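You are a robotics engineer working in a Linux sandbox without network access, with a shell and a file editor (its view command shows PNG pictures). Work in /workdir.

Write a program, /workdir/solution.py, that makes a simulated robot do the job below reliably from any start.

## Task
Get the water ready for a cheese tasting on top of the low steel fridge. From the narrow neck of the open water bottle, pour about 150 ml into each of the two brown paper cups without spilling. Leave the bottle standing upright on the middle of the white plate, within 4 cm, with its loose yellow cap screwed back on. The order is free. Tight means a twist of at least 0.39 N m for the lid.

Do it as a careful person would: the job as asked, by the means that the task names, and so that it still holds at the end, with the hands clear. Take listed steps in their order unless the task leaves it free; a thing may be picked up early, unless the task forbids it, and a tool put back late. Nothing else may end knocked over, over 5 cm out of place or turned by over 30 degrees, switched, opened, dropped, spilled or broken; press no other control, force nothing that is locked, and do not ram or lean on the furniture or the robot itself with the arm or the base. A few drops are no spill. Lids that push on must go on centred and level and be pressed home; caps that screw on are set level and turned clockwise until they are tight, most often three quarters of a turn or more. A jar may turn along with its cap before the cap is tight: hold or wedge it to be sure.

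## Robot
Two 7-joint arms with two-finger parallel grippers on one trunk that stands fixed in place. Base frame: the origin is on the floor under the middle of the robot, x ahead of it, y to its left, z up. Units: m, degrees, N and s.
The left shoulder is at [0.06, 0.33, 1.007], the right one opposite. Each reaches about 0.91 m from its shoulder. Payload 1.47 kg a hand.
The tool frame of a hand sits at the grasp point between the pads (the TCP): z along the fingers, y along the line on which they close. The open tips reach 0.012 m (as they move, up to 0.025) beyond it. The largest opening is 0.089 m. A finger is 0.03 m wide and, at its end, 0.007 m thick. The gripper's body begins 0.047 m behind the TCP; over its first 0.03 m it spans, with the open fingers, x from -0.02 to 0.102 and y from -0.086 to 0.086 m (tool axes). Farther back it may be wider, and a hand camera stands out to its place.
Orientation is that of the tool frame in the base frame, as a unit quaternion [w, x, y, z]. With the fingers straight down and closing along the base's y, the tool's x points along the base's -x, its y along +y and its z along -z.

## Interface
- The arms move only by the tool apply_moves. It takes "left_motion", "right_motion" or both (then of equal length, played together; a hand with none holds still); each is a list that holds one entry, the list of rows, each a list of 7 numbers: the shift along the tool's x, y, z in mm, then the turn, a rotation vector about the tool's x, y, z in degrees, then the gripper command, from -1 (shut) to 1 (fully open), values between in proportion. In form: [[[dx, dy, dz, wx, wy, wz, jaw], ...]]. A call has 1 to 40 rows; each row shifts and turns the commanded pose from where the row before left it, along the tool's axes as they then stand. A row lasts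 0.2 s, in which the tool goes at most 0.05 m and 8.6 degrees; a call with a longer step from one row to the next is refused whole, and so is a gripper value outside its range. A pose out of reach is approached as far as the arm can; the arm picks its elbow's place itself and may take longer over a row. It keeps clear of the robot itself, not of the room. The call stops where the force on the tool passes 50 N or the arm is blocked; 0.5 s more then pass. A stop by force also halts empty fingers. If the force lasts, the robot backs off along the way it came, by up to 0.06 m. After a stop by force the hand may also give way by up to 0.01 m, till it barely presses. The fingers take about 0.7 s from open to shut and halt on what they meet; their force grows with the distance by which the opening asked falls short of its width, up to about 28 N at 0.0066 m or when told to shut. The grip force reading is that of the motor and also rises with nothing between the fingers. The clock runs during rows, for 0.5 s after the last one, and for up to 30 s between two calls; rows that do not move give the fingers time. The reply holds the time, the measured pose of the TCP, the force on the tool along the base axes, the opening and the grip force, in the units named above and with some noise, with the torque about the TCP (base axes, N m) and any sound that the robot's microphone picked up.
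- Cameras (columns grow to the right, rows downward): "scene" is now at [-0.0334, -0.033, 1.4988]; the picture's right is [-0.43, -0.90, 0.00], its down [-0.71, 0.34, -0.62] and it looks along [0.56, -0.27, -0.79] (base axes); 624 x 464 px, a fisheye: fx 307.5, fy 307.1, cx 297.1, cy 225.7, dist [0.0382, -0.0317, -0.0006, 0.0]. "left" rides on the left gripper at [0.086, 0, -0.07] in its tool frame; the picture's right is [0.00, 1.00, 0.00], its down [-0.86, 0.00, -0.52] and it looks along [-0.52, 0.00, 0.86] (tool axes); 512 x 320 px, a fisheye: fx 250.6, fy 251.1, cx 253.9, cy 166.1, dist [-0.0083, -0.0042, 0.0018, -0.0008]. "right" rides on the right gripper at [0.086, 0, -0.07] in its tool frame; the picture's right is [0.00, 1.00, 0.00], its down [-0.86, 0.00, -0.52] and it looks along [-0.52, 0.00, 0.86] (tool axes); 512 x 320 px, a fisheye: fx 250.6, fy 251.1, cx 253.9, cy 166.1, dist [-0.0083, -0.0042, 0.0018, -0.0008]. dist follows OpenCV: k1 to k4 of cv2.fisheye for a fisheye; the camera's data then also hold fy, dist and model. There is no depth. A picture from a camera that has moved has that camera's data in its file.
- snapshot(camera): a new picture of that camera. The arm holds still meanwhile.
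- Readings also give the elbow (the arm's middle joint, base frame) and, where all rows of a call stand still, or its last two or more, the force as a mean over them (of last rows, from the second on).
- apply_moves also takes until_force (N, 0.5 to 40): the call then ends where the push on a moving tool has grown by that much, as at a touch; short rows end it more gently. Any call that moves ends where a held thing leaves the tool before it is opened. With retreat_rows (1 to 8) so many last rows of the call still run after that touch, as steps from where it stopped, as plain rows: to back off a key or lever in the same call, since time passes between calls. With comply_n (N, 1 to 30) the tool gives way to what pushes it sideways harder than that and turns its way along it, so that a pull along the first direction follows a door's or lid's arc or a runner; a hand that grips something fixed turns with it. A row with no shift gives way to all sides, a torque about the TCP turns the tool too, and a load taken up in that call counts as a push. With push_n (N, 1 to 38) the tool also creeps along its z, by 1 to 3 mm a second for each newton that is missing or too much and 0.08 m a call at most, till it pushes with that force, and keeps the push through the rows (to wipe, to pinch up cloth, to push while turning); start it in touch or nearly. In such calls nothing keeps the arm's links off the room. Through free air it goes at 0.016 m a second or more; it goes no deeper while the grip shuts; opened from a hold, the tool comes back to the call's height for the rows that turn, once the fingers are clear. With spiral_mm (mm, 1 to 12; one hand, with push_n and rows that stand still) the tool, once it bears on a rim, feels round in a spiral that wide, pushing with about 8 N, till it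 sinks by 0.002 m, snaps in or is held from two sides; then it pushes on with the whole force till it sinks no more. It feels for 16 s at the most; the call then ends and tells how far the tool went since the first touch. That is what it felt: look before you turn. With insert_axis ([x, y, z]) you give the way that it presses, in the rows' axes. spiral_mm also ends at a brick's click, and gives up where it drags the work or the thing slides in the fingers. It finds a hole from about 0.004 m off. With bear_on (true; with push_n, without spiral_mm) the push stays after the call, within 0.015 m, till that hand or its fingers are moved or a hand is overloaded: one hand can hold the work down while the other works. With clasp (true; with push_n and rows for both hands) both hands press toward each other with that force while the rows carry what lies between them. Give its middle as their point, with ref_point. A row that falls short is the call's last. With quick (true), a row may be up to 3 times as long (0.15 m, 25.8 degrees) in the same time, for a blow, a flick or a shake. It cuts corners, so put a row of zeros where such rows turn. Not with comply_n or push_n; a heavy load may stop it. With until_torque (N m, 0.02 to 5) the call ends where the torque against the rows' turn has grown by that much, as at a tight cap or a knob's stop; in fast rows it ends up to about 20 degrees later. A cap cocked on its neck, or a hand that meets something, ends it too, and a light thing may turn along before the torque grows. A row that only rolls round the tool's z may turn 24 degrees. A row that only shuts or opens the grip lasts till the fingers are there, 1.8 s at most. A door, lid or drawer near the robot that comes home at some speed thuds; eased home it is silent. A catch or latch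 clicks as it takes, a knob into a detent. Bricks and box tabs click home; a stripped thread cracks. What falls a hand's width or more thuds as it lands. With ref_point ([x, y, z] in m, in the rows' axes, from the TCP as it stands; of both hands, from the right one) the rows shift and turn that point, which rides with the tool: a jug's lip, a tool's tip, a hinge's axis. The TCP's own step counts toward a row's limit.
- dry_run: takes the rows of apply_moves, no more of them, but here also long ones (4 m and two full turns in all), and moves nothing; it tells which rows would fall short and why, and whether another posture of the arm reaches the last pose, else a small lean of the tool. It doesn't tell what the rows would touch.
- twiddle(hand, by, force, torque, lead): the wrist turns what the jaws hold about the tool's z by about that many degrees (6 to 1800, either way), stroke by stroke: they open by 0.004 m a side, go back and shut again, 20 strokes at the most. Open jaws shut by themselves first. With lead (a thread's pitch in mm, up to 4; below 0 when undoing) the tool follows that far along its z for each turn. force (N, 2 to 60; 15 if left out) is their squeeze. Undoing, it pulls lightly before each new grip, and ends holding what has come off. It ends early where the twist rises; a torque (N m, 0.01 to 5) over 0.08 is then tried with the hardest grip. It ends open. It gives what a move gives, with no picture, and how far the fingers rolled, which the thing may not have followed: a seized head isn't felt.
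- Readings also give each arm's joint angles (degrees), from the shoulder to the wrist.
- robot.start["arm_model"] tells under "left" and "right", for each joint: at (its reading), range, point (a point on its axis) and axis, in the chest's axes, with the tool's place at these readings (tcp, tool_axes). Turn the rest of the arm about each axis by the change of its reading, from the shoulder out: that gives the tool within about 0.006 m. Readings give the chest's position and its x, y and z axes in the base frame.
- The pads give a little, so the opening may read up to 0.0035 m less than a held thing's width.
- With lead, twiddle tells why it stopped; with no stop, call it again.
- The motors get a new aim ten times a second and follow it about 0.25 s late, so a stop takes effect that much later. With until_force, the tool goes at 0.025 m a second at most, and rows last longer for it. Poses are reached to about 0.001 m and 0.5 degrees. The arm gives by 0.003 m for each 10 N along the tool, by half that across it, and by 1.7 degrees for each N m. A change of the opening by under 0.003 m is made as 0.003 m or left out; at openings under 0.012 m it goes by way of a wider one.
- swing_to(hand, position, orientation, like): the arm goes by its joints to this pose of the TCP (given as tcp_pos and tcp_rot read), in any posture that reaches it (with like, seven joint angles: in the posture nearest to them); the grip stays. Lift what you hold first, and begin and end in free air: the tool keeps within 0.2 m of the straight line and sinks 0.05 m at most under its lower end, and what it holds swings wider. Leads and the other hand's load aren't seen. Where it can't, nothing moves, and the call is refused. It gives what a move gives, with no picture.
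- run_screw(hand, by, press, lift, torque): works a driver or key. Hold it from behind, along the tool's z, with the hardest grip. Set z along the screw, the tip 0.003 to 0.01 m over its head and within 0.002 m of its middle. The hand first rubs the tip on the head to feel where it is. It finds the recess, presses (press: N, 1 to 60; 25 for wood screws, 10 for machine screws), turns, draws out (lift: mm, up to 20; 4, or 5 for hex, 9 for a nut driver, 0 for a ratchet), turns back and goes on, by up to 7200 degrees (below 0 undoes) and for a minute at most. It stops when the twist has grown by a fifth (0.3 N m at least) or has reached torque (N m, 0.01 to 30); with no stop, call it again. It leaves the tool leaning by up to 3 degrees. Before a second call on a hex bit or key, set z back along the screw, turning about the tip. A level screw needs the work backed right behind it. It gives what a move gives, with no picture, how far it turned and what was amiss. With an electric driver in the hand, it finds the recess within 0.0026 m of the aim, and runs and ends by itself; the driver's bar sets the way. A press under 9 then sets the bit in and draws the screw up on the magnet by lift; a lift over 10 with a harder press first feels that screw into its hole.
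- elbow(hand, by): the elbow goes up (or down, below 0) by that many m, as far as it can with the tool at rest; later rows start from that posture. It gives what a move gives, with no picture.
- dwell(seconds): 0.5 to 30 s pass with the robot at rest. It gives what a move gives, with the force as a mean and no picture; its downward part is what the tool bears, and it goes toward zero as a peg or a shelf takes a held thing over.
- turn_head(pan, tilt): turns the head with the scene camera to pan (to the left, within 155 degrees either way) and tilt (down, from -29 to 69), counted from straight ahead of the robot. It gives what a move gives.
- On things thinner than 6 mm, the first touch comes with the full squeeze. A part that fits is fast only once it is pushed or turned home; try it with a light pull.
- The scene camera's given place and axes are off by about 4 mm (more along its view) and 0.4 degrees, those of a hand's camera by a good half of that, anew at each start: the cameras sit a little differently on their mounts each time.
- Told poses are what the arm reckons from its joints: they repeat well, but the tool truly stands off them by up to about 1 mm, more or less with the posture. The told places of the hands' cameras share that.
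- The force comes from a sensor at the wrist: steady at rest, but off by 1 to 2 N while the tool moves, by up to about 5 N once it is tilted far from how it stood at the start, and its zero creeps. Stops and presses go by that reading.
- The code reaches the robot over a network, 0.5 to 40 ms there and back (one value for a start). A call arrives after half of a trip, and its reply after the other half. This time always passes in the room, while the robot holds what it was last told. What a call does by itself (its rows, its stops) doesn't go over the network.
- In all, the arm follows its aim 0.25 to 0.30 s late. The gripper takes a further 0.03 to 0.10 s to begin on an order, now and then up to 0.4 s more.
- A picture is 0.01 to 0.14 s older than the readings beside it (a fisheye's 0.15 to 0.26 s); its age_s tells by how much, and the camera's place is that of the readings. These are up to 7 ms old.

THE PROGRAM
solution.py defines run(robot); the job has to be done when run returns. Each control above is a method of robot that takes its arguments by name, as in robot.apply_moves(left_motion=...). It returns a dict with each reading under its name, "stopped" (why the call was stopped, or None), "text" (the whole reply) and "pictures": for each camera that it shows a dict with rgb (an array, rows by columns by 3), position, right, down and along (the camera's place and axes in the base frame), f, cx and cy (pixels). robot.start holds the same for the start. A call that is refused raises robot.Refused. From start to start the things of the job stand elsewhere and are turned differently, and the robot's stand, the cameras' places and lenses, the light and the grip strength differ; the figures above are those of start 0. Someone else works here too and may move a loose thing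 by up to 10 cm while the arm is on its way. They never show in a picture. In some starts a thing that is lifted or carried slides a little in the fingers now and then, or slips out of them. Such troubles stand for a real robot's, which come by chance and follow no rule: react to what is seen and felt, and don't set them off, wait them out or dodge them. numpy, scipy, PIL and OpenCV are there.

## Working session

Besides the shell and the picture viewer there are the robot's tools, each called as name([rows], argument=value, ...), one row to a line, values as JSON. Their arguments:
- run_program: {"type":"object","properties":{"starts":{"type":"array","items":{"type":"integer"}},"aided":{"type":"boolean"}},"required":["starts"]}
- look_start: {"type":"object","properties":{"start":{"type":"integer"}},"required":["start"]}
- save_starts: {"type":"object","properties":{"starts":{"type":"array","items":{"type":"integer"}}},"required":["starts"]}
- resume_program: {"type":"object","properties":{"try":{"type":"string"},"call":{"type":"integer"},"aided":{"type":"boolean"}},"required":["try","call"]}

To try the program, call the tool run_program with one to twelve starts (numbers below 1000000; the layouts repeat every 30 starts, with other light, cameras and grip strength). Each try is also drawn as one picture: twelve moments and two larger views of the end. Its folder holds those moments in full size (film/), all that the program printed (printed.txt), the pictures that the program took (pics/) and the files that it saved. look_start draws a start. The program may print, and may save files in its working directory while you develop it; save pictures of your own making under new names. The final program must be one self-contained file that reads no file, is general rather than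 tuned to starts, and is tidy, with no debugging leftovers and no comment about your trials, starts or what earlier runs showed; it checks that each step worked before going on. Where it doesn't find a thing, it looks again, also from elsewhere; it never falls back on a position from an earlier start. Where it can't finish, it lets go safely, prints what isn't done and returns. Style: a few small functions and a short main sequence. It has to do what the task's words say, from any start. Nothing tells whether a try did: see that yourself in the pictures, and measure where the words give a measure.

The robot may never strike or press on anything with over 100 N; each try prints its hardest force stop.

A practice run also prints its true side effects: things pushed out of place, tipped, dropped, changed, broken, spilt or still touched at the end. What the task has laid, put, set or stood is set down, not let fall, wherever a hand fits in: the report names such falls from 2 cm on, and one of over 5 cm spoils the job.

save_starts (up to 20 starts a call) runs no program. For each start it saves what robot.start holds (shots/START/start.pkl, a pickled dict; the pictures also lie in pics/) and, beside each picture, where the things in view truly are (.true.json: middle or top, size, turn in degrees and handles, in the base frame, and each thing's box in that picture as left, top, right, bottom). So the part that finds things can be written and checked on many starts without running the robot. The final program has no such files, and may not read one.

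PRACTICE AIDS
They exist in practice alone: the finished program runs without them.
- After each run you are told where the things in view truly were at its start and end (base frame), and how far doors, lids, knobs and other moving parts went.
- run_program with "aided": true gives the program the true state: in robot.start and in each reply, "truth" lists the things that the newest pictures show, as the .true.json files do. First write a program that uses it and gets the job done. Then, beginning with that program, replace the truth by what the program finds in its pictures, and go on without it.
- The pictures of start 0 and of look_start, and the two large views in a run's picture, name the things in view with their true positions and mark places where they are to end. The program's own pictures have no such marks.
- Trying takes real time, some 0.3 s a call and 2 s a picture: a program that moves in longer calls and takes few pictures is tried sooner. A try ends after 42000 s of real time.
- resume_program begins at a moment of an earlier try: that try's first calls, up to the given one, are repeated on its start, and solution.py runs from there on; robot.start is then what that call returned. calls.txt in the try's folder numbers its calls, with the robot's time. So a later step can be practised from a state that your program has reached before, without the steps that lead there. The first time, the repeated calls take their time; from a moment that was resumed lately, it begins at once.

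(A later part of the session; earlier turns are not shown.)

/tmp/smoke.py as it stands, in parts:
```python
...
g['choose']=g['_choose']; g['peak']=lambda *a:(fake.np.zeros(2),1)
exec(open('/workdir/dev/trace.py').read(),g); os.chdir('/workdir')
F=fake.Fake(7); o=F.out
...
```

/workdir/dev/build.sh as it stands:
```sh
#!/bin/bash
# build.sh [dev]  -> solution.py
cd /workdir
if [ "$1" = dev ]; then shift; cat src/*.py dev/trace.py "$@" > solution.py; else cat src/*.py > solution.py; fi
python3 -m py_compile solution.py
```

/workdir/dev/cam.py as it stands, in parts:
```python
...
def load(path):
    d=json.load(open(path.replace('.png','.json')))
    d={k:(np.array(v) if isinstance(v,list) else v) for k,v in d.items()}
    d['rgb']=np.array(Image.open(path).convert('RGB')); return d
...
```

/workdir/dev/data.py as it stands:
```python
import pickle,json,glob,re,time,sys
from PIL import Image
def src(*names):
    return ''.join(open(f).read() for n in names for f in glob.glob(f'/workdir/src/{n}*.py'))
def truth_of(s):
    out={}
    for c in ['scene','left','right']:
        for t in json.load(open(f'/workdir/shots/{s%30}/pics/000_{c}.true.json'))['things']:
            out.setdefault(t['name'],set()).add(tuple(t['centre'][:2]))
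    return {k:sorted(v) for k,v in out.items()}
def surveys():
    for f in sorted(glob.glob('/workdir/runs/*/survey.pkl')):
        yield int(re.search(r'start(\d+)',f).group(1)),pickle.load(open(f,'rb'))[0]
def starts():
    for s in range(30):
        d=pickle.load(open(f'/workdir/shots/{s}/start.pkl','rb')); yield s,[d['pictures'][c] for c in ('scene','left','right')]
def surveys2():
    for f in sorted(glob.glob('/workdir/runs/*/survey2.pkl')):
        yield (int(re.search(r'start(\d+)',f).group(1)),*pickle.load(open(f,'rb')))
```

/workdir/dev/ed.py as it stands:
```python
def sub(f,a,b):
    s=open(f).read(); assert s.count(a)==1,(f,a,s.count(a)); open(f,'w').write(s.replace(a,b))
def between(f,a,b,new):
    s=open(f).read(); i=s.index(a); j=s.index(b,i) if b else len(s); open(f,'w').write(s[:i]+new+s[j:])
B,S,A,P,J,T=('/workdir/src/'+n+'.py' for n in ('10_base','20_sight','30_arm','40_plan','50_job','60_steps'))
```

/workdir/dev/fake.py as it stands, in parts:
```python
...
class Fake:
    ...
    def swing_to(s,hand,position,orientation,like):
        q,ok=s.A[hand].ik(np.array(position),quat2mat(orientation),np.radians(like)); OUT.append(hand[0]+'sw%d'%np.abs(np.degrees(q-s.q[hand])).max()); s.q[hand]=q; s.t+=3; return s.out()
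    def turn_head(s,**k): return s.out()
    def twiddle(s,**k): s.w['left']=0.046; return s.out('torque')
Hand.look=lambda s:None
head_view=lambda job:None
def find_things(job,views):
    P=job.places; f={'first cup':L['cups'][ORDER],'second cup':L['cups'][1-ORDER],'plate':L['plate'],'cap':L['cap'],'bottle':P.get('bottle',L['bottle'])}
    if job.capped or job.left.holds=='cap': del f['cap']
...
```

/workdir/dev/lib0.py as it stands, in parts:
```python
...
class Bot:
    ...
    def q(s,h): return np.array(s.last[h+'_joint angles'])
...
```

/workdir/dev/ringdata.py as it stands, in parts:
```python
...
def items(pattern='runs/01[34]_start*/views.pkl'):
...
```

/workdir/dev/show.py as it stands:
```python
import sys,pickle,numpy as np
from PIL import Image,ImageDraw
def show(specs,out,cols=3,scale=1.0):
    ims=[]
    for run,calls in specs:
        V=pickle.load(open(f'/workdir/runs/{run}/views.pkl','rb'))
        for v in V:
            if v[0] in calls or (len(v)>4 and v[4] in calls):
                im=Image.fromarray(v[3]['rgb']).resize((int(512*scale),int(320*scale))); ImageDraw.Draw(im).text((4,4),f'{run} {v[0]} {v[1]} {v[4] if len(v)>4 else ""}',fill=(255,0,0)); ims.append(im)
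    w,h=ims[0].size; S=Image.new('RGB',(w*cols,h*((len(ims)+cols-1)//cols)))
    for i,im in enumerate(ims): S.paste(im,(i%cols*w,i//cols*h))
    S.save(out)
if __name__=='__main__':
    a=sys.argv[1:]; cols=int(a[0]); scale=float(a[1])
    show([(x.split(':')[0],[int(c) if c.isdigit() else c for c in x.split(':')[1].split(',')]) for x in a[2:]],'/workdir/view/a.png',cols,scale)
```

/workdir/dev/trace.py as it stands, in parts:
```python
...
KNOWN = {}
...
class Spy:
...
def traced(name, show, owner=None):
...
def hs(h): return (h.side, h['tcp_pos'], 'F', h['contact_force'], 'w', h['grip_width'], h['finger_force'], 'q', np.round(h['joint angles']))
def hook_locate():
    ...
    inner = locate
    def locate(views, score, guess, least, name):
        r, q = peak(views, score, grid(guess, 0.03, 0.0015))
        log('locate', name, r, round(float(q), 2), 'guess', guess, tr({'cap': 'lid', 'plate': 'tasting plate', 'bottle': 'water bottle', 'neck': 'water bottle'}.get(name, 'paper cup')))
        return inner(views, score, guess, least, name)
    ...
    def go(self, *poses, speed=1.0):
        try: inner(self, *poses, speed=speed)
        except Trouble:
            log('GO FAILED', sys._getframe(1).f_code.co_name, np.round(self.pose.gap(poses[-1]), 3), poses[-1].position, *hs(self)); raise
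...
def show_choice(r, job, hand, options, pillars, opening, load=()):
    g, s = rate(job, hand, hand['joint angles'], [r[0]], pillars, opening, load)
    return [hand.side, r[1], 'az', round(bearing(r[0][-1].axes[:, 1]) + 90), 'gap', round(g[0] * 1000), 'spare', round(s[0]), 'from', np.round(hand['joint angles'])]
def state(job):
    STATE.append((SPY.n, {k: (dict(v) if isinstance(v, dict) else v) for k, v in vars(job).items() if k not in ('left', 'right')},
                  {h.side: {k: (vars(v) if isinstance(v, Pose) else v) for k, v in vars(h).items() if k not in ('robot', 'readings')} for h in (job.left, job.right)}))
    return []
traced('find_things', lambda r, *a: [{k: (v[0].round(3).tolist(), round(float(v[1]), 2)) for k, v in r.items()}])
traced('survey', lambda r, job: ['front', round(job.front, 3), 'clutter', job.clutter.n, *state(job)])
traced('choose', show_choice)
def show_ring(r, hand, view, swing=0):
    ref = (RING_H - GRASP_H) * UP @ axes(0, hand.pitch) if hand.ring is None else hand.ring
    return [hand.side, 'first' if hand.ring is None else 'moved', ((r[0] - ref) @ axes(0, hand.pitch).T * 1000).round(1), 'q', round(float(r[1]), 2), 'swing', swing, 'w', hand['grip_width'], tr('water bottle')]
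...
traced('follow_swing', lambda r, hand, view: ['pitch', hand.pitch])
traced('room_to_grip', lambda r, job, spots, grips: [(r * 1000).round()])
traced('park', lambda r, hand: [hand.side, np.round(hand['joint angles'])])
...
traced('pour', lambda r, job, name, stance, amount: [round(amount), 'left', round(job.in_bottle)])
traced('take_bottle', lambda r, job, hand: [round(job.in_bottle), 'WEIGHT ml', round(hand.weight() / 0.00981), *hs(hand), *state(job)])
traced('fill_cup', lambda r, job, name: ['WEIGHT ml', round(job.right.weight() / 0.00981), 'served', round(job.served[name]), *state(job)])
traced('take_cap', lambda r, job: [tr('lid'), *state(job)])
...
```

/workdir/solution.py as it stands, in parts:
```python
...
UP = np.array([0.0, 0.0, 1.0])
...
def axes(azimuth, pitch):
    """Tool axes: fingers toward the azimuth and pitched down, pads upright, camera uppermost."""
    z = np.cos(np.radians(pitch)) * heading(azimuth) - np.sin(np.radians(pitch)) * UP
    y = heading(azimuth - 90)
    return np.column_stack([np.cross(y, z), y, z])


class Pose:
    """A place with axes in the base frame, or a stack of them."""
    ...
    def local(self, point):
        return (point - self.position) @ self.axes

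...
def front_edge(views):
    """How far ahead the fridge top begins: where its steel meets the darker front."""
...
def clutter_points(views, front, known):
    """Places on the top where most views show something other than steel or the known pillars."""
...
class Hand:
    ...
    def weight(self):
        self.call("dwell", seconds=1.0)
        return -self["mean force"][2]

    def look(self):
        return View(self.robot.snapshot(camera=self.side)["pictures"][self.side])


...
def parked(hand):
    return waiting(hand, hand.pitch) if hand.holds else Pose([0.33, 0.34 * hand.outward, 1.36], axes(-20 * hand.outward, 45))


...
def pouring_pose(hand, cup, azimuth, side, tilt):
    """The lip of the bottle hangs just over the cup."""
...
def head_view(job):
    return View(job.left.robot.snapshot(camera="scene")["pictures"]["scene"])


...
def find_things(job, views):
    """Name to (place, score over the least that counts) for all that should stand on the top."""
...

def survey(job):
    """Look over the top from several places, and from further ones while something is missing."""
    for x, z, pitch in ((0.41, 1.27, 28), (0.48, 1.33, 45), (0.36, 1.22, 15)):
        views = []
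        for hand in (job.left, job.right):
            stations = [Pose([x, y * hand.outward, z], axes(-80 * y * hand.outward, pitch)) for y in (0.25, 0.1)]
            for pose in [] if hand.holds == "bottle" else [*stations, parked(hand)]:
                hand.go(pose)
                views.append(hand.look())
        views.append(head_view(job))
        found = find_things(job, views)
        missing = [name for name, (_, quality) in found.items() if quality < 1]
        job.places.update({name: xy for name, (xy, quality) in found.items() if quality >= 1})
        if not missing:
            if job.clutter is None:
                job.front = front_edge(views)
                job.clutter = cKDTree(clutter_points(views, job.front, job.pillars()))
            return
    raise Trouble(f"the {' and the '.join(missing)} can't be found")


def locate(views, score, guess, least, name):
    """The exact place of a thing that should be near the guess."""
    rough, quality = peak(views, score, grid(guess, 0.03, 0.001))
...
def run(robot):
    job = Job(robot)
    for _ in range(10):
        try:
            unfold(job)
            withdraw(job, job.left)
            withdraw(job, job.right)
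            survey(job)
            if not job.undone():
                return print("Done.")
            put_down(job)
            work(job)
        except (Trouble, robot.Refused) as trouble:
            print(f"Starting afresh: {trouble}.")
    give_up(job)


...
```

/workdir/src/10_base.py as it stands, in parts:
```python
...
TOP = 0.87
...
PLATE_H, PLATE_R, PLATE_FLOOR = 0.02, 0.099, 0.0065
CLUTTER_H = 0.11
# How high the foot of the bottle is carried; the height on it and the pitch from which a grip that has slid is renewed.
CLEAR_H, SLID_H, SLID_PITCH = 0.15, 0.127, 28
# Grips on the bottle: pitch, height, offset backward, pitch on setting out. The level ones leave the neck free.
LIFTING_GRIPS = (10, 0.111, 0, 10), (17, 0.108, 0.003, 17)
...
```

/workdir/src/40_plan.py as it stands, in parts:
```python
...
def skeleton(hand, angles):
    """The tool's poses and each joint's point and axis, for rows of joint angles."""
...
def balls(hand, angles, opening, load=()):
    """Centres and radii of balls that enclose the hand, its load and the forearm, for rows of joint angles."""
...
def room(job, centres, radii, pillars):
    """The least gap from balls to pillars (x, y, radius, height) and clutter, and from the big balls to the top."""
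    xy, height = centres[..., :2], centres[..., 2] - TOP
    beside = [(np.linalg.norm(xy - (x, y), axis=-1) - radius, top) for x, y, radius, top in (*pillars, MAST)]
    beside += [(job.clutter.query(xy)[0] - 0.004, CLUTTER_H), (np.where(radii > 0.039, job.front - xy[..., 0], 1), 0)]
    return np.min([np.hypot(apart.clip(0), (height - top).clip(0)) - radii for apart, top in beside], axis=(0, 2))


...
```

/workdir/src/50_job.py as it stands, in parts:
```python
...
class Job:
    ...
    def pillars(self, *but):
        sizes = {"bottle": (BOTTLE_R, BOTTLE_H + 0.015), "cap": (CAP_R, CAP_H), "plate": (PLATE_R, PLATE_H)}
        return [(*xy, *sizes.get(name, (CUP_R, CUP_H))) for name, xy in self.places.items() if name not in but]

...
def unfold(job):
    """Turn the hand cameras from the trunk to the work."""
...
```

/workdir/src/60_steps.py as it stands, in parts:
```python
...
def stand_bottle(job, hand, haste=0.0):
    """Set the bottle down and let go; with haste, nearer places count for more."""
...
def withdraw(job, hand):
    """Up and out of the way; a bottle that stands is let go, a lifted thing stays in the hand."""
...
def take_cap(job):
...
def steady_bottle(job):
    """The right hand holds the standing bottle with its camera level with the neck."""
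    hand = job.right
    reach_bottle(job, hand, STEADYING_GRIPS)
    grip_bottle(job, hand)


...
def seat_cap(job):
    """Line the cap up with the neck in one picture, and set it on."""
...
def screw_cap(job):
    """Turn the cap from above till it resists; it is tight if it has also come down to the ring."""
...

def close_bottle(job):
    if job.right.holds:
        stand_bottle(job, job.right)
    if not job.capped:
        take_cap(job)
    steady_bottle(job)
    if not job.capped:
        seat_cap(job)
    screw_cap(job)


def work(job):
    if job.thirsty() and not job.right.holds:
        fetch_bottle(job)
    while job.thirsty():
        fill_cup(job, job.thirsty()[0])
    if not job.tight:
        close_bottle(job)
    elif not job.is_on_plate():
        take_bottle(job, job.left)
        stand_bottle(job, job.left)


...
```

```bash
cd /workdir && cat /tmp/f1.txt; cat /tmp/bash_jobs.1000/f5a7dd819a65/stdout | head -3; cat src/60_steps.py | sed -n 1,125p
```

```text
0 reach17:15/31 pour[ 54 -85]:47/36 pour[ 29 -85]:31/24 standplate:57/24 cap42:30/36 reach0:44/30 seat:31/48 Done. 195s 5.6
1 reach10:49/29 pour[ 51 -85]:36/18 pour[  7 -55]:58/23 standplate:36/22 cap62:14/56 reach0:44/29 seat:29/47 rsw128 Done. 188s 5.7
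2 Lreach10:61/30 Lstand[0.61 0.25]:67/32 reach17:28/28 pour[ 61 -85]:41/26 pour[32 85]:57/25 stand[0.53 0.22]:26/33 cap52:17/43 reach0:84/24 seat:18/47 rsw129 Lreach10:48/30 Lstandplate:109/34 Done. 250s 5.7
3 reach17:19/28 pour[ 20 -70]:9/26! pour[ 14 -70]:29/24 ^standplate:58/24 cap52:28/53 reach0:44/33 seat:30/56 Done. 195s 5.5
4 Lreach10:88/31 Lstandplate:90/40 reach10:48/31 pour[34 55]:49/32 pour[ 91 -85]:58/32 standplate:32/33 cap52:33/48 reach0:44/33 seat:30/62 Done. 224s 5.3
5 reach17:37/31 pour[ 59 -70]:38/34 pour[ 71 -85]:57/30 standplate:44/21 rsw123 cap52:21/32 reach0:37/29 seat:19/58 rsw126 Done. 188s 4.6
6 Lreach10:41/31 Lstandplate:87/28 lsw155 reach17:45/31 pour[22 85]:46/17 pour[ 79 -85]:53/30 standplate:39/30 cap52:27/39 reach0:25/29 seat:18/46 rsw121 Done. 219s 4.6
7 reach17:33/30 pour[ 48 -85]:38/32 pour[ 67 -85]:57/31 standplate:52/20 rsw88 cap52:35/35 reach0:44/19 seat:19/48 Done. 193s 5.8
8 Lreach17:33/33 Lstandplate:94/30 reach17:58/32 pour[ 46 -85]:27/31 pour[ 71 -85]:57/29 standplate:48/29 cap52:43/31 reach0:37/30 seat:19/49 rsw123 Done. 217s 5.4
9 reach10:100/32 pour[ 62 -70]:55/34 pour[ 71 -85]:58/32 standplate:50/28 cap52:58/45 reach0:44/31 seat:19/49 Done. 197s 4.1
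10 reach17:34/25 pour[ 17 -55]:26/26 pour[17 70]:52/24 standplate:26/22 rsw96 cap52:31/41 reach0:44/30 seat:30/61 Done. 190s 3.9
11 Lreach10:31/38 Lstandplate:55/28 reach10:48/30 pour[ 68 -70]:38/33 pour[ 79 -85]:58/28 standplate:47/31 cap52:58/43 reach0:44/31 seat:28/53 Done. 224s 3.9
12 Lreach10:55/30 Lstandplate:65/32 reach10:30/23 pour[-18  85]:33/22 pour[59 85]:28/15 ^standplate:33/23 rsw106 cap52:52/40 reach0:30/28 seat:19/44 rsw129 Done. 225s 4.2
13 reach10:32/15 pour[ 47 -70]:20/31 pour[ 49 -85]:34/36 standplate:42/33 rsw106 cap52:28/53 reach0:44/31 seat:31/62 Done. 192s 4.9
14 reach10:47/25 pour[25 85]:26/13 pour[  8 -70]:37/15 standplate:35/17 rsw153 cap52:40/42 reach0:44/30 seat:30/59 Done. 197s 4.1
15 reach17:36/38 pour[ 47 -85]:25/37 pour[ 82 -85]:57/30 ^standplate:57/29 rsw102 cap52:25/37 reach0:44/34 seat:31/61 Done. 198s 4.8
16 reach10:17/24 pour[43 85]:42/19 pour[  6 -70]:34/15 ^standplate:33/14 rsw105 cap52:33/40 reach0:44/32 seat:30/59 Done. 197s 4.2
17 Lreach10:19/31 Lstandplate:56/28 lsw121 reach17:41/24 pour[-15  70]:29/28 pour[29 85]:57/15 standplate:26/16 rsw88 cap52:99/32 reach0:44/26 seat:19/54 Done. 224s 4.4
18 Lreach10:36/23 Lstandplate:62/29 lsw158 reach17:58/31 pour[ 58 -70]:41/33 pour[ 74 -85]:57/33 standplate:50/33 cap52:40/44 reach0:44/26 seat:31/57 rsw113 Done. 226s 4.0
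19 reach10:36/28 pour[ 2 85]:61/24 pour[21 70]:58/18 standplate:26/17 rsw104 cap52:30/33 reach0:44/30 seat:31/61 Done. 196s 4.0
20 reach10:45/16 pour[ 43 -85]:47/15 pour[ 20 -70]:58/18 standplate:27/19 rsw123 cap42:4/37! reach0:37/26 seat:16/44 rsw139 Done. 187s 5.2
21 reach17:28/23 pour[ 45 -85]:30/23 pour[ 51 -85]:57/28 standplate:57/29 cap52:36/48 reach0:30/28 seat:19/46 rsw121 Done. 193s 4.8
22 Lreach10:55/32 Lstandplate:60/21 reach10:45/32 pour[11 85]:33/16 pour[ 92 -85]:58/31 standplate:36/31 cap52:35/48 reach0:28/31 seat:19/38 rsw123 Done. 222s 4.1
23 reach17:33/29 pour[ 66 -85]:54/33 pour[ 85 -85]:57/33 standplate:37/28 cap42:31/38 reach0:44/30 seat:31/59 Done. 198s 5.1
24 reach10:50/24 pour[-21  85]:32/23 pour[25 85]:36/22 ^standplate:42/18 rsw102 cap52:37/43 reach0:44/30 seat:30/53 Done. 202s 4.1
25 reach10:33/27 pour[36 55]:24/28 pour[ 82 -85]:58/30 standplate:41/30 cap52:29/56 reach0:44/31 seat:29/53 Done. 195s 3.9
26 reach17:38/32 pour[20 85]:21/31 pour[ 79 -85]:52/32 ^standplate:60/18 cap52:80/39 reach0:44/31 seat:30/61 Done. 199s 4.1
27 reach10:83/30 ^pour[-14  85]:34/18 pour[ 34 -85]:31/16 standplate:45/32 rsw98 cap52:75/43 reach0:44/31 seat:20/48 Done. 198s 4.0
28 reach17:21/30 pour[ 59 -70]:36/31 pour[ 66 -85]:57/30 standplate:56/30 cap52:66/38 reach0:35/27 seat:18/42 rsw132 Done. 189s 4.0
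29 reach17:27/28 ^pour[ 45 -85]:27/27 pour[ 57 -85]:32/27 standplate:57/27 cap52:78/39 reach0:44/32 seat:19/48 Done. 203s 4.7
real	10m38.701s
0 reach17:15/31 pour[ 44 -85]:25/30 pour[ 49 -85]:57/30 standplate:57/33 cap42:30/36 reach0:44/30 seat:31/48 Done. 195s 5.8
1 reach10:49/29 pour[-13 -85]:88/13 pour[ 51 -85]:37/14 standplate:51/35 rsw105 cap62:14/56 reach0:30/32 seat:19/46 rsw121 Done. 191s 6.4


# ---------------------------------------------------------------- moving things

def reach_bottle(job, hand, grips):
    """Bring the open fingers round the standing bottle."""
    xy = job.places["bottle"]
    options = [(bonus - 0.0007 * grip[0], way_to_bottle(hand, xy, job.foot, azimuth, *grip), grip[0])
               for azimuth, bonus in azimuths(hand, xy, 72, 3) for grip in grips]
    (first, *way), hand.pitch = choose(job, hand, options, job.pillars("bottle"), WIDE)
    hand.opening = WIDE
    hand.go(first)
    shift = approach(job, hand, "bottle", way[:2], partial(closed_score if job.capped else ring_score, foot=job.foot), 0.4)
    hand.go(*(pose.moved(shift) for pose in way[2:4]), speed=0.4)


def grip_bottle(job, hand):
    hand.close_on("bottle", 2 * BOTTLE_R, BOTTLE_SQUEEZE)
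    hand.ring = hand.pose.local(above(job.places["bottle"], job.foot + RING_H))
    if not job.tight and not find_ring(hand, hand.look()):
        raise Trouble("the bottle does not sit right in the hand")


def take_bottle(job, hand):
    """Lift the bottle; the first time, weigh its water."""
    reach_bottle(job, hand, LIFTING_GRIPS)
    bare = hand.weight()
    grip_bottle(job, hand)
    hand.go(hand.origin.moved(0.03 * UP), speed=0.3)
    if not sits_well(job, hand, hand.look()):
        hand.feel(hand.origin)
        raise Trouble("the bottle slid as it was lifted")
    del job.places["bottle"]
    job.in_bottle = job.in_bottle or max((hand.weight() - bare - 0.3) / 0.00981, 2 * SERVING)
    carry(job, hand, lifted(hand, hand.pose))


def keep_hold(job, hand, view):
    """A bottle that has slid too far is stood down close by, for a new grip."""
    if not sits_well(job, hand, view):
        hand.go(lifted(hand, hand.pose), speed=0.7)
        stand_bottle(job, hand, haste=0.15)
        raise Trouble("the bottle slid in the hand")


def carry(job, hand, *poses):
    for pose in poses:
        if hand.pose.gap(pose)[0] > 0.002:
            hand.go(pose, speed=0.7)
            keep_hold(job, hand, hand.look())


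def fetch_bottle(job):
    """Into the right hand; where other things are in its way, the left hand brings the bottle out first."""
    if room_to_grip(job, [(job.places["bottle"], job.foot)], LIFTING_GRIPS)[0] < 0.014:
        take_bottle(job, job.left)
        stand_bottle(job, job.left)
    take_bottle(job, job.right)


def free_spots(job):
    """Places near the front of the top that the left hand can reach from above, and that leave it room at the cap."""
    spots = [np.array([job.front + x, y]) for x in (0.06, 0.1, 0.14, 0.18) for y in np.arange(-0.08, 0.3, 0.03)]
    return [xy for xy in spots if np.linalg.norm(xy - job.left.shoulder[:2]) < 0.58
            and all(np.linalg.norm(xy - job.places[name]) > 0.145 for name in ("plate", "cap") if name in job.places)]


def bottle_spots(job):
    """Where the bottle may stand, as bonus, place and height: the plate, or while it is open wherever it can be gripped."""
    if job.tight:
        return [(0, job.places["plate"], PLATE_FLOOR)]
    spots = [(job.places["plate"], PLATE_FLOOR), *((xy, 0) for xy in free_spots(job))]
    gaps = room_to_grip(job, spots, LIFTING_GRIPS if job.thirsty() else STEADYING_GRIPS)
    return [(roomy(gap) + 0.035 * (foot > 0 and gap > 0.014), xy, foot) for gap, (xy, foot) in zip(gaps, spots)]


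def stand_bottle(job, hand, haste=0.0):
    """Set the bottle down and let go; with haste, nearer places count for more."""
    options = [(bonus + extra - haste * np.linalg.norm(xy - hand.pose.position[:2]),
                [standing_pose(hand, xy, height, azimuth) for height in (CLEAR_H, foot)], (xy, foot, azimuth))
               for bonus, xy, foot in bottle_spots(job) for azimuth, extra in azimuths(hand, xy, 50, 10)]
    (*way, _), (xy, foot, azimuth) = choose_carry(job, hand, options, job.pillars("plate"))
    hand.go(*way, speed=0.7)
    sits_well(job, hand, hand.look())
    if foot:
        locate([job.left.look(), job.right.look(), head_view(job)], plate_score, xy, 0.3, "plate")
    hand.set_down(standing_pose(hand, xy, foot, azimuth))
    job.places["bottle"], job.foot = xy, foot
    withdraw(job, hand)


def withdraw(job, hand):
    """Up and out of the way; a bottle that stands is let go, a lifted thing stays in the hand."""
    if hand.holds and (hand.holds in job.places or not hand.is_full()):
        hand.let_go()
    if hand.holds == "bottle":
        hand.play(hand.rows([lifted(hand, hand.pose)], 0.7))
    elif hand.pose.gap(parked(hand))[0] > 0.01:
        away = max(TOP + 0.32 - hand.pose.position[2], 0.05) * UP - 0.05 * heading(hand.pose.azimuth)
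        hand.play(hand.rows([hand.pose.moved(0.03 * UP), hand.pose.moved(away)], 0.8))
    park(hand)


def park(hand):
    """Back to the posture that all ways start from: straight if that leads there, else by the joints. A load stays level."""
    goal = parked(hand)
    angles, nimble = zip(*foresee(hand, hand["joint angles"], [[goal]]))
    if hand.holds or hand.is_home(angles[-1][0]) and np.min(nimble) > 0.015 and hand.can_follow([goal]):
        hand.go(goal, speed=0.7 if hand.holds else 1)
        if hand.holds or hand.is_home(hand["joint angles"]):
            return
    try:
        hand.swing(goal)
    except hand.robot.Refused:
        hand.go(Pose([0.55, 0.15 * hand.outward, 1.33], axes(0, 45)))
        hand.swing(goal)


# ---------------------------------------------------------------- pouring

def tilt_for(kept):
    return np.interp(kept, KEPT, TILTS)


def pour(job, name, stance, amount):
```

```bash
cd /workdir && grep -h "choose left (array.*), [4-9][0-9])" runs/016_start{20,61}/log.txt | cut -c1-160; python3 - <<'E'
import pickle,numpy as np
L=pickle.load(open('/workdir/dev/layouts.pkl','rb'))
for n in (20,1,2,5,3): print(n,{k:(np.round(v,3).tolist() if k!='clutter' else len(v)) for k,v in L[n].items()})
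E
python3 dev/show.py 2 1.5 016_start20:8,14
```

```text
[72 174s] choose left (array([0.71, 0.07]), 52) az -82 gap 31 spare 45 from [  2. -51.  -9. 107.  12.  82. -23.]
[73 176s] choose left (array([0.66 , 0.125]), 62) az -39 gap 15 spare 54 from [  2. -50.  -9. 107.  12.  82. -23.]
20 {'bottle': [0.472, -0.06], 'plate': [0.58, 0.201], 'cups': [[0.534, -0.206], [0.602, 0.026]], 'cap': [0.712, 0.066], 'front': 0.422, 'clutter': 612}
1 {'bottle': [0.522, 0.086], 'plate': [0.463, 0.288], 'cups': [[0.459, -0.28], [0.663, 0.03]], 'cap': [0.664, 0.12], 'front': 0.378, 'clutter': 434}
2 {'bottle': [0.522, 0.099], 'plate': [0.572, 0.407], 'cups': [[0.543, -0.026], [0.843, 0.045]], 'cap': [0.766, 0.12], 'front': 0.47, 'clutter': 590}
5 {'bottle': [0.46, -0.073], 'plate': [0.556, 0.111], 'cups': [[0.491, -0.321], [0.665, -0.12]], 'cap': [0.71, 0.025], 'front': 0.426, 'clutter': 1}
3 {'bottle': [0.504, -0.033], 'plate': [0.523, 0.328], 'cups': [[0.515, -0.175], [0.669, -0.113]], 'cap': [0.712, 0.072], 'front': 0.422, 'clutter': 547}
```

View /workdir/view/a.png

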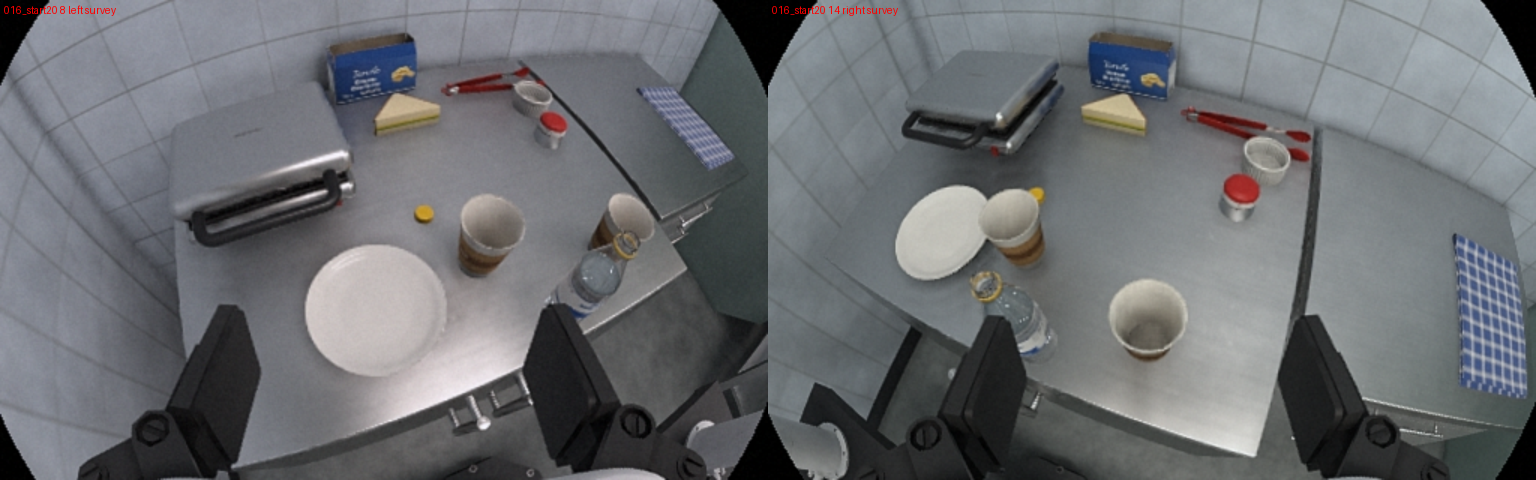

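```bash
cd /workdir && python3 - <<'E'
import pickle,numpy as np
L=pickle.load(open('/workdir/dev/layouts.pkl','rb'))
print(sorted((round(float(np.linalg.norm(np.subtract(L[n]['cap'],L[n]['plate']))),2),n) for n in range(30)))
import sys; sys.path.insert(0,'/workdir/dev')
from ed import *
F='/workdir/dev/fake.py'
sub(F,"OUT.append(hand[0]+'sw%d'%np.abs(np.degrees(q-s.q[hand])).max());","H=getattr(JOB,hand); Q=np.degrees(np.linspace(s.q[hand],q,40)); g=room(JOB,*balls(H,Q,H.opening),JOB.pillars()).min(); OUT.append(hand[0]+'sw%d:%d:z%d'%(np.abs(np.degrees(q-s.q[hand])).max(),g*1000,1000*(skeleton(H,Q)[0].position[:,2].min()-TOP)));")
sub(F,"Hand.look=lambda s:None","Hand.look=lambda s:None\n_unfold=unfold\ndef unfold(job):\n    global JOB; JOB=job; _unfold(job)")
between(T,'def close_bottle(','def work','''def close_bottle(job):
    if job.right.holds and np.linalg.norm(job.places["cap"] - job.places["plate"]) < CROWDED:
        withdraw(job, job.right)
        take_cap(job)
    if job.right.holds:
        stand_bottle(job, job.right)
    if "cap" in job.places:
        take_cap(job)
    steady_bottle(job)
    if not job.capped:
        seat_cap(job)
    screw_cap(job)


''')
sub(B,"CLUTTER_H = 0.11\n","CLUTTER_H = 0.11\n# A bottle that stands closer than this to the cap may bar the way to it.\nCROWDED = 0.2\n")
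E
(timeout 550 python3 dev/fake.py 0 1 2 6 7 12 13 14 17 18 19 20 > /tmp/f0.txt &  timeout 550 python3 dev/fake.py 1 5 10 15 16 20 21 24 27 28 > /tmp/f1.txt; wait); cat /tmp/f0.txt /tmp/f1.txt
```

```text
[(0.18, 5), (0.19, 20), (0.22, 13), (0.22, 16), (0.24, 6), (0.24, 26), (0.25, 8), (0.26, 0), (0.26, 1), (0.26, 19), (0.27, 10), (0.27, 22), (0.28, 12), (0.28, 24), (0.29, 4), (0.3, 14), (0.3, 25), (0.31, 17), (0.31, 29), (0.32, 3), (0.32, 11), (0.32, 15), (0.32, 21), (0.32, 27), (0.34, 9), (0.34, 28), (0.35, 2), (0.35, 18), (0.36, 23), (0.37, 7)]
1 reach10:49/29 pour[-13 -85]:88/13 pour[ 51 -85]:37/14 standplate:51/35 rsw105:82:z319 cap62:14/56 reach0:30/32 seat:19/46 rsw121:84:z319 Done. 191s 4.8
2 Lreach10:61/30 Lstand[0.61 0.25]:67/32 reach17:28/28 pour[ 67 -85]:104/35 pour[ 56 -85]:21/31 stand[0.53 0.25]:46/38 cap52:17/43 reach0:56/28 seat:18/46 rsw124:84:z319 Lreach10:42/31 Lstandplate:109/34 Done. 251s 4.7
6 Lreach10:41/31 Lstandplate:87/28 lsw155:82:z320 reach17:45/31 pour[ 79 -85]:96/30 pour[22 85]:38/18 standplate:26/36 cap52:27/39 reach0:26/28 seat:18/46 rsw121:84:z320 Done. 219s 3.9
7 reach17:33/30 pour[ 67 -85]:85/33 pour[ 48 -85]:38/31 standplate:26/20 rsw88:82:z319 cap52:35/35 reach0:44/19 seat:19/48 Done. 194s 5.0
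12 Lreach10:55/30 Lstandplate:65/32 reach10:30/23 pour[  9 -85]:26/14 pour[ 22 -85]:26/14 ^standplate:54/23 rsw114:63:z320 cap52:52/40 reach0:30/28 seat:19/44 rsw129:84:z320 Done. 222s 3.9
13 reach10:32/15 pour[ 49 -85]:45/31 pour[ 37 -70]:30/32 standplate:41/31 rsw107:82:z319 cap52:28/53 reach0:44/31 seat:31/62 Done. 193s 4.6
14 reach10:47/25 pour[-22 -85]:59/23 pour[30 85]:17/25 ^standplate:50/20 rsw104:82:z319 cap52:40/42 reach0:44/30 seat:30/59 Done. 201s 3.8
17 Lreach10:19/31 Lstandplate:56/28 lsw121:82:z319 reach17:41/24 ^pour[ 94 -85]:68/24 pour[ 45 -85]:26/26 ^standplate:70/16 cap52:99/32 reach0:44/26 seat:19/54 Done. 236s 3.8
18 Lreach10:36/23 Lstandplate:62/29 lsw158:81:z320 reach17:58/31 pour[ 74 -85]:96/33 pour[ 83 -85]:24/33 standplate:56/36 rsw83:73:z319 cap52:40/44 reach0:44/32 seat:19/47 Done. 226s 4.1
19 reach10:36/28 pour[31 85]:64/23 pour[-3 85]:28/19 standplate:42/37 rsw103:82:z320 cap52:30/33 reach0:44/30 seat:31/61 Done. 197s 4.3
20 reach10:45/16 pour[ 20 -70]:91/19 pour[ 43 -85]:46/14 cap52:27/44 ^standplate:23/20 reach0:36/26 seat:28/60 rsw137:84:z319 Done. 193s 5.1
5 reach17:37/31 pour[ 59 -70]:38/34 pour[ 71 -85]:57/30 cap52:36/47 ^standplate:92/36 reach0:35/28 seat:19/57 rsw126:83:z320 Done. 192s 4.1
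10 reach17:34/25 pour[ 17 -55]:26/26 pour[17 70]:52/24 standplate:26/22 rsw96:82:z320 cap52:31/41 reach0:44/30 seat:30/61 Done. 190s 4.1
15 reach17:36/38 pour[ 47 -85]:25/37 pour[ 82 -85]:57/30 ^standplate:57/29 rsw102:82:z320 cap52:25/37 reach0:44/34 seat:31/61 Done. 198s 4.7
16 reach10:17/24 pour[43 85]:42/19 pour[  6 -70]:34/15 ^standplate:33/14 rsw105:82:z319 cap52:33/40 reach0:44/32 seat:30/59 Done. 197s 4.0
20 reach10:45/16 pour[ 43 -85]:47/15 pour[ 20 -70]:58/18 cap52:27/44 ^standplate:27/20 rsw107:82:z319 reach0:37/26 seat:28/60 rsw139:84:z319 Done. 192s 5.2
21 reach17:28/23 pour[ 45 -85]:30/23 pour[ 51 -85]:57/28 standplate:57/29 cap52:36/48 reach0:30/28 seat:19/46 rsw121:84:z319 Done. 193s 4.7
24 reach10:50/24 pour[-21  85]:32/23 pour[25 85]:36/22 ^standplate:42/18 rsw102:82:z320 cap52:37/43 reach0:44/30 seat:30/53 Done. 202s 4.0
27 reach10:83/30 ^pour[-14  85]:34/18 pour[ 34 -85]:31/16 standplate:45/32 rsw98:82:z319 cap52:75/43 reach0:44/31 seat:20/48 Done. 198s 3.9
28 reach17:21/30 pour[ 59 -70]:36/31 pour[ 66 -85]:57/30 standplate:56/30 cap52:66/38 reach0:35/27 seat:18/42 rsw132:84:z320 Done. 189s 3.9
```

```bash
cd /workdir && python3 - <<'E'
import sys; sys.path.insert(0,'/workdir/dev')
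from ed import *
between(J,'def survey(','def locate','''def survey(job):
    """Look over the top from several places, and from further ones while something is missing; whether all was found."""
    for x, z, pitch in ((0.41, 1.27, 28), (0.48, 1.33, 45), (0.36, 1.22, 15)):
        views = []
        for hand in (job.left, job.right):
            stations = [Pose([x, y * hand.outward, z], axes(-80 * y * hand.outward, pitch)) for y in (0.25, 0.1)]
            for pose in [] if hand.holds else [*stations, parked(hand)]:
                hand.go(pose)
                views.append(hand.look())
        views.append(head_view(job))
        found = find_things(job, views)
        missing = [name for name, (_, quality) in found.items() if quality < 1]
        job.places.update({name: xy for name, (xy, quality) in found.items() if quality >= 1})
        if not missing:
            if job.clutter is None:
                job.front = front_edge(views)
                job.clutter = cKDTree(clutter_points(views, job.front, job.pillars()))
            return True
        print("Not seen:", ", ".join(missing))
    return False


''')
sub(T,'''    for _ in range(10):
''','''    for _ in range(15):
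''')
sub(T,'''            survey(job)
''','''            if not survey(job):
                break
''')
R='/workdir/dev/trace.py'
between(R,'def show_ring(',"traced('room_to_grip'",'''def true_ring(hand):
    b = [t for t in KNOWN.get('water bottle', [])]
    if not b: return []
    ax = UP @ axes(0, hand.pitch); g = 0.1065 - ax @ hand.pose.local(np.array(b[0]['centre']))
    return ['true grasp', round(g * 1000), 'tilt', b[0]['tilt'], 'vs', round(np.degrees(np.arccos((hand.pose.axes @ ax)[2].clip(-1, 1))))]
_peak = peak
def peak(*a):
    global Q
    r = _peak(*a); Q = r[1]; return r
traced('grip_bottle', lambda r, job, hand: [hand.side, 'ring', (hand.ring * 1000).round(1), 'q', round(float(Q), 2), 'grasp', round(hand.grasp * 1000), 'pitch', round(hand.pitch, 1), *true_ring(hand)])
traced('sits_well', lambda r, job, hand, view: [hand.side, r, sys._getframe(2).f_code.co_name, 'q', round(float(Q), 2), 'grasp', round(hand.grasp * 1000), 'pitch', round(hand.pitch, 1), 'w', hand['grip_width'], hand['finger_force'], *true_ring(hand)])
''')
sub(R,"traced('survey', lambda r, job: ['front', round(job.front, 3), 'clutter', job.clutter.n, *state(job)])","traced('survey', lambda r, job: [r, 'front', job.front, 'clutter', job.clutter and job.clutter.n, *state(job)])")
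sub(R,"[round(job.in_bottle), 'WEIGHT ml', round(hand.weight() / 0.00981), *hs(hand), *state(job)]","[round(job.in_bottle), *hs(hand), *state(job)]")
sub(R,"['WEIGHT ml', round(job.right.weight() / 0.00981), 'served', round(job.served[name]), *state(job)]","['served', round(job.served[name]), *hs(job.right), *state(job)]")
sub(R,"return [hand.side, r[1], 'az',","return [hand.side, 'VIA' if len(load) and r[0][0].position[2] > 1.35 else '', r[1], 'az',")
E
cat > dev/x2.py <<'E'
def pour(job, name, stance, amount):
    hand = job.right
    hand.go(pouring_pose(hand, job.places[name], *stance, 55), speed=0.6)
    job.expected[name] = job.served[name] + amount
def water_in_cup(view, xy, expected): return expected
E
dev/build.sh dev dev/x2.py; cat /tmp/smoke.py | head -30; python3 -m pyflakes solution.py 2>/dev/null | head
```

```text
import sys,os; sys.path.insert(0,'/workdir/dev'); os.chdir('/workdir')
import fake; fake.ORDER=0; fake.L=fake.LAY[7]
g=vars(fake); os.chdir('/tmp'); 
g['choose']=g['_choose']; g['peak']=lambda *a:(fake.np.zeros(2),1)
exec(open('/workdir/dev/trace.py').read(),g); os.chdir('/workdir')
F=fake.Fake(7); o=F.out
F.out=lambda st=None:{**o(st),'text':'','clock':F.t}
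g['run'](F); print(open('/tmp/log.txt').read()[-2500:])
```

```bash
cd /workdir && python3 /tmp/smoke.py 2>&1 | tail -25 | cut -c1-200
```

```text
[61 149s] choose right  0 az 20 gap 44 spare 19 from [ -9. -49.  -6. 106.  19.  84. -30.]
[63 155s] locate bottle [0. 0.] 1.0 guess [0.535 0.416] []
[64 157s] locate bottle [0. 0.] 1.0 guess [0.535 0.416] []
[66 159s] close_on right [np.float64(0.5334985753273889), np.float64(0.4101908930025284), np.float64(1.000499999997627)] F [0.0, 0.0, 0.0] w 0.054000000000000006 0.0 q [  48.   62.   16.   48.  125.  
[66 159s] grip_bottle right ring [74.  0.  6.] q 1.0 grasp 124 pitch 0
[66 159s] steady_bottle
[67 159s] choose left  None az 10 gap 19 spare 48 from [ 21. -14. -23.  79.   9.  78. -22.]
[68 162s] locate neck [0. 0.] 1.0 guess [0.535 0.416] []
[68 162s] locate cap [0. 0.] 1.0 guess [0.4838 0.4067] []
[70 165s] apply_moves []
[70 165s] feel True left [np.float64(0.529820625636945), np.float64(0.41506245808292813), np.float64(1.1124048220978757)] F [0.0, 0.0, 0.0] w 0.029 0.1 q [  3. -27. -12. 134. -11.  34.   8.]
[70 165s] cap_height 5.0 []
[70 165s] cap_height 5.0 []
[71 166s] let_go left [np.float64(0.529820625636945), np.float64(0.41506245808292813), np.float64(1.1124048220978757)] F [0.0, 0.0, 0.0] w 0.054000000000000006 0.1 q [  3. -27. -12. 134. -11.  34.   8
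[71 166s] seat_cap
[74 171s] twiddle []
[75 172s] cap_height 5.0 []
[75 172s] screw_cap [] []
[78 177s] park left [ 22. -53. -13. 107.  -3.  81. -11.]
[79 177s] let_go right [np.float64(0.5334985753273889), np.float64(0.4101908930025284), np.float64(1.000499999997627)] F [0.0, 0.0, 0.0] w 0.089 0.0 q [  48.   62.   16.   48.  125.   24. -143.] [] []
[82 184s] park right [ -3. -50.  -7. 107.  15.  83. -26.]
[88 194s] find_things {'first cup': ([0.536, -0.03], 2.0), 'second cup': ([0.612, -0.256], 2.0), 'plate': ([0.535, 0.416], 2.0), 'bottle': ([0.535, 0.416], 2.0)}
[88 194s] survey True front 0.3740000000000001 clutter 597
[88 194s] end real 26
```

run_program(starts=[62,7,11,68,81,72,20,63], aided=true)

```text
start 62: the program ran to its end; ended at 329 s after 217 calls; force stops 0; side effects: none; picture: runs/018_start62/film.png
truly, at the start (base frame, m): water bottle middle [0.522, 0.099, 0.976], turned -75.0 degrees; paper cup middle [0.843, 0.045, 0.926], turned -9.0 degrees; paper cup middle [0.543, -0.026, 0.926], turned -88.0 degrees; tasting plate middle [0.572, 0.407, 0.88], turned -143.0 degrees
truly, at the end (base frame, m): water bottle middle [0.584, 0.412, 0.983], turned 45.0 degrees; paper cup middle [0.843, 0.045, 0.926], turned -9.0 degrees; paper cup middle [0.543, -0.026, 0.926], turned -88.0 degrees; tasting plate middle [0.572, 0.407, 0.88], turned -143.0 degrees; lid middle [0.584, 0.412, 1.086], turned 155.0 degrees
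truly, parts that move: dial turns from 0 (shut) to 355 (open) degrees: 0 at the start, 0 to 0 on the way, 0 at the end; sandwich press switch turns from -7 (shut) to 7 (open) degrees: -7 at the start, -7 to -7 on the way, -7 at the end; sandwich press lid turns from 0 (shut) to 100 (open) degrees: -0 at the start, -0 to -0 on the way, -0 at the end; left stock fridge door turns from 0 (shut) to 105 (open) degrees: 0 at the start, 0 to 0 on the way, 0 at the end
Starting afresh: the bottle slid as it was lifted.
Done.

start 7: the program ran to its end; ended at 296 s after 192 calls; force stops 0; side effects: none; picture: runs/018_start7/film.png
truly, at the start (base frame, m): water bottle middle [0.767, -0.015, 0.976], turned -90.0 degrees; paper cup middle [0.536, -0.03, 0.926], turned -110.0 degrees; paper cup middle [0.612, -0.256, 0.926], turned -112.0 degrees; tasting plate middle [0.535, 0.416, 0.88], turned 5.0 degrees
truly, at the end (base frame, m): water bottle middle [0.543, 0.419, 0.983], turned -16.0 degrees; paper cup middle [0.536, -0.03, 0.926], turned -110.0 degrees; paper cup middle [0.612, -0.256, 0.926], turned -112.0 degrees; tasting plate middle [0.535, 0.416, 0.88], turned 5.0 degrees; lid middle [0.543, 0.419, 1.086], turned -22.0 degrees
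truly, parts that move: dial turns from 0 (shut) to 355 (open) degrees: 0 at the start, 0 to 0 on the way, 0 at the end; sandwich press lid turns from 0 (shut) to 100 (open) degrees: -0 at the start, -0 to -0 on the way, -0 at the end; sandwich press switch turns from -7 (shut) to 7 (open) degrees: -7 at the start, -7 to -7 on the way, -7 at the end; left stock fridge door turns from 0 (shut) to 105 (open) degrees: 0 at the start, 0 to 0 on the way, 0 at the end
Starting afresh: the left arm did not get to its place.
Done.

start 11: the program ran to its end; ended at 250 s after 150 calls; force stops 0; side effects: none; picture: runs/018_start11/film.png
truly, at the start (base frame, m): water bottle middle [0.59, 0.052, 0.976], turned -177.0 degrees; paper cup middle [0.574, -0.058, 0.926], turned 74.0 degrees; paper cup middle [0.507, -0.295, 0.926], turned 28.0 degrees; tasting plate middle [0.505, 0.322, 0.88], turned 81.0 degrees
truly, at the end (base frame, m): water bottle middle [0.511, 0.328, 0.983], turned 168.0 degrees; paper cup middle [0.574, -0.058, 0.926], turned 74.0 degrees; paper cup middle [0.507, -0.295, 0.926], turned 28.0 degrees; tasting plate middle [0.505, 0.322, 0.88], turned 81.0 degrees; lid middle [0.511, 0.328, 1.086], turned -14.0 degrees
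truly, parts that move: sandwich press lid turns from 0 (shut) to 100 (open) degrees: -0 at the start, -0 to -0 on the way, -0 at the end; dial turns from 0 (shut) to 355 (open) degrees: 0 at the start, 0 to 0 on the way, 0 at the end; left stock fridge door turns from 0 (shut) to 105 (open) degrees: 0 at the start, 0 to 0 on the way, 0 at the end; sandwich press switch turns from -7 (shut) to 7 (open) degrees: -7 at the start, -7 to -7 on the way, -7 at the end
Done.

start 68: the program ran to its end; ended at 215 s after 124 calls; force stops 0; side effects: none; picture: runs/018_start68/film.png
truly, at the start (base frame, m): water bottle middle [0.677, -0.016, 0.976], turned 148.0 degrees; paper cup middle [0.8, -0.124, 0.926], turned 68.0 degrees; paper cup middle [0.538, -0.093, 0.926], turned 3.0 degrees; tasting plate middle [0.526, 0.241, 0.88], turned 65.0 degrees
truly, at the end (base frame, m): water bottle middle [0.536, 0.249, 0.983], turned 107.0 degrees; paper cup middle [0.8, -0.124, 0.926], turned 68.0 degrees; paper cup middle [0.538, -0.093, 0.926], turned 3.0 degrees; tasting plate middle [0.526, 0.241, 0.88], turned 65.0 degrees; lid middle [0.536, 0.249, 1.086], turned -18.0 degrees
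truly, parts that move: dial turns from 0 (shut) to 355 (open) degrees: 0 at the start, 0 to 0 on the way, 0 at the end; sandwich press switch turns from -7 (shut) to 7 (open) degrees: -7 at the start, -7 to -7 on the way, -7 at the end; sandwich press lid turns from 0 (shut) to 100 (open) degrees: -0 at the start, -0 to -0 on the way, -0 at the end
Done.

start 81: the program ran to its end; ended at 212 s after 123 calls; force stops 0; side effects: none; picture: runs/018_start81/film.png
truly, at the start (base frame, m): water bottle middle [0.771, 0.097, 0.976], turned 137.0 degrees; paper cup middle [0.713, -0.092, 0.926], turned 138.0 degrees; paper cup middle [0.579, -0.325, 0.926], turned 118.0 degrees; tasting plate middle [0.525, 0.287, 0.88], turned 179.0 degrees
truly, at the end (base frame, m): water bottle middle [0.521, 0.283, 0.983], turned 154.0 degrees; paper cup middle [0.713, -0.092, 0.926], turned 138.0 degrees; paper cup middle [0.579, -0.325, 0.926], turned 118.0 degrees; tasting plate middle [0.525, 0.287, 0.88], turned 179.0 degrees; lid middle [0.521, 0.283, 1.086], turned 18.0 degrees
truly, parts that move: sandwich press lid turns from 0 (shut) to 100 (open) degrees: -0 at the start, -0 to -0 on the way, -0 at the end; dial turns from 0 (shut) to 355 (open) degrees: 0 at the start, 0 to 0 on the way, 0 at the end; sandwich press switch turns from -7 (shut) to 7 (open) degrees: -7 at the start, -7 to -7 on the way, -7 at the end
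Done.

start 72: the program ran to its end; ended at 251 s after 150 calls; force stops 0; side effects: none; picture: runs/018_start72/film.png
truly, at the start (base frame, m): water bottle middle [0.432, -0.007, 0.976], turned -57.0 degrees; paper cup middle [0.624, -0.363, 0.926], turned 158.0 degrees; paper cup middle [0.417, -0.13, 0.926], turned -104.0 degrees; tasting plate middle [0.485, 0.242, 0.88], turned 126.0 degrees
truly, at the end (base frame, m): water bottle middle [0.489, 0.242, 0.983], turned -71.0 degrees; paper cup middle [0.624, -0.363, 0.926], turned 158.0 degrees; paper cup middle [0.417, -0.13, 0.926], turned -104.0 degrees; tasting plate middle [0.485, 0.242, 0.88], turned 126.0 degrees; lid middle [0.489, 0.242, 1.086], turned 30.0 degrees
truly, parts that move: sandwich press switch turns from -7 (shut) to 7 (open) degrees: -7 at the start, -7 to -7 on the way, -7 at the end; sandwich press lid turns from 0 (shut) to 100 (open) degrees: -0 at the start, -0 to -0 on the way, -0 at the end; dial turns from 0 (shut) to 355 (open) degrees: 0 at the start, 0 to 0 on the way, 0 at the end
Done.

start 20: the program ran to its end; ended at 213 s after 125 calls; force stops 0; side effects: none; picture: runs/018_start20/film.png
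truly, at the start (base frame, m): water bottle middle [0.472, -0.06, 0.976], turned -97.0 degrees; paper cup middle [0.602, 0.026, 0.926], turned 163.0 degrees; paper cup middle [0.534, -0.206, 0.926], turned 49.0 degrees; tasting plate middle [0.58, 0.201, 0.88], turned 2.0 degrees
truly, at the end (base frame, m): water bottle middle [0.575, 0.201, 0.983], turned -82.0 degrees; paper cup middle [0.602, 0.026, 0.926], turned 163.0 degrees; paper cup middle [0.534, -0.206, 0.926], turned 49.0 degrees; tasting plate middle [0.58, 0.201, 0.88], turned 2.0 degrees; lid middle [0.575, 0.201, 1.086], turned 112.0 degrees
truly, parts that move: dial turns from 0 (shut) to 355 (open) degrees: 0 at the start, 0 to 0 on the way, 0 at the end; sandwich press switch turns from -7 (shut) to 7 (open) degrees: -7 at the start, -7 to -7 on the way, -7 at the end; right stock fridge door turns from 0 (shut) to 105 (open) degrees: 0 at the start, 0 to 0 on the way, 0 at the end; sandwich press lid turns from 0 (shut) to 100 (open) degrees: -0 at the start, -0 to -0 on the way, -0 at the end
Done.

start 63: the program ran to its end; ended at 264 s after 150 calls; force stops 0; side effects: none; picture: runs/018_start63/film.png
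truly, at the start (base frame, m): water bottle middle [0.504, -0.033, 0.976], turned 97.0 degrees; paper cup middle [0.669, -0.113, 0.926], turned 71.0 degrees; paper cup middle [0.515, -0.175, 0.926], turned 176.0 degrees; tasting plate middle [0.523, 0.328, 0.88], turned -139.0 degrees
truly, at the end (base frame, m): water bottle middle [0.517, 0.33, 0.983], turned 127.0 degrees; paper cup middle [0.669, -0.113, 0.926], turned 71.0 degrees; paper cup middle [0.515, -0.175, 0.926], turned 176.0 degrees; tasting plate middle [0.523, 0.328, 0.88], turned -139.0 degrees; lid middle [0.517, 0.33, 1.086], turned -37.0 degrees
truly, parts that move: dial turns from 0 (shut) to 355 (open) degrees: 0 at the start, 0 to 0 on the way, 0 at the end; sandwich press lid turns from 0 (shut) to 100 (open) degrees: -0 at the start, -0 to -0 on the way, -0 at the end; sandwich press switch turns from -7 (shut) to 7 (open) degrees: -7 at the start, -7 to -7 on the way, -7 at the end; left stock fridge door turns from 0 (shut) to 105 (open) degrees: 0 at the start, 0 to 0 on the way, 0 at the end
Done.
```

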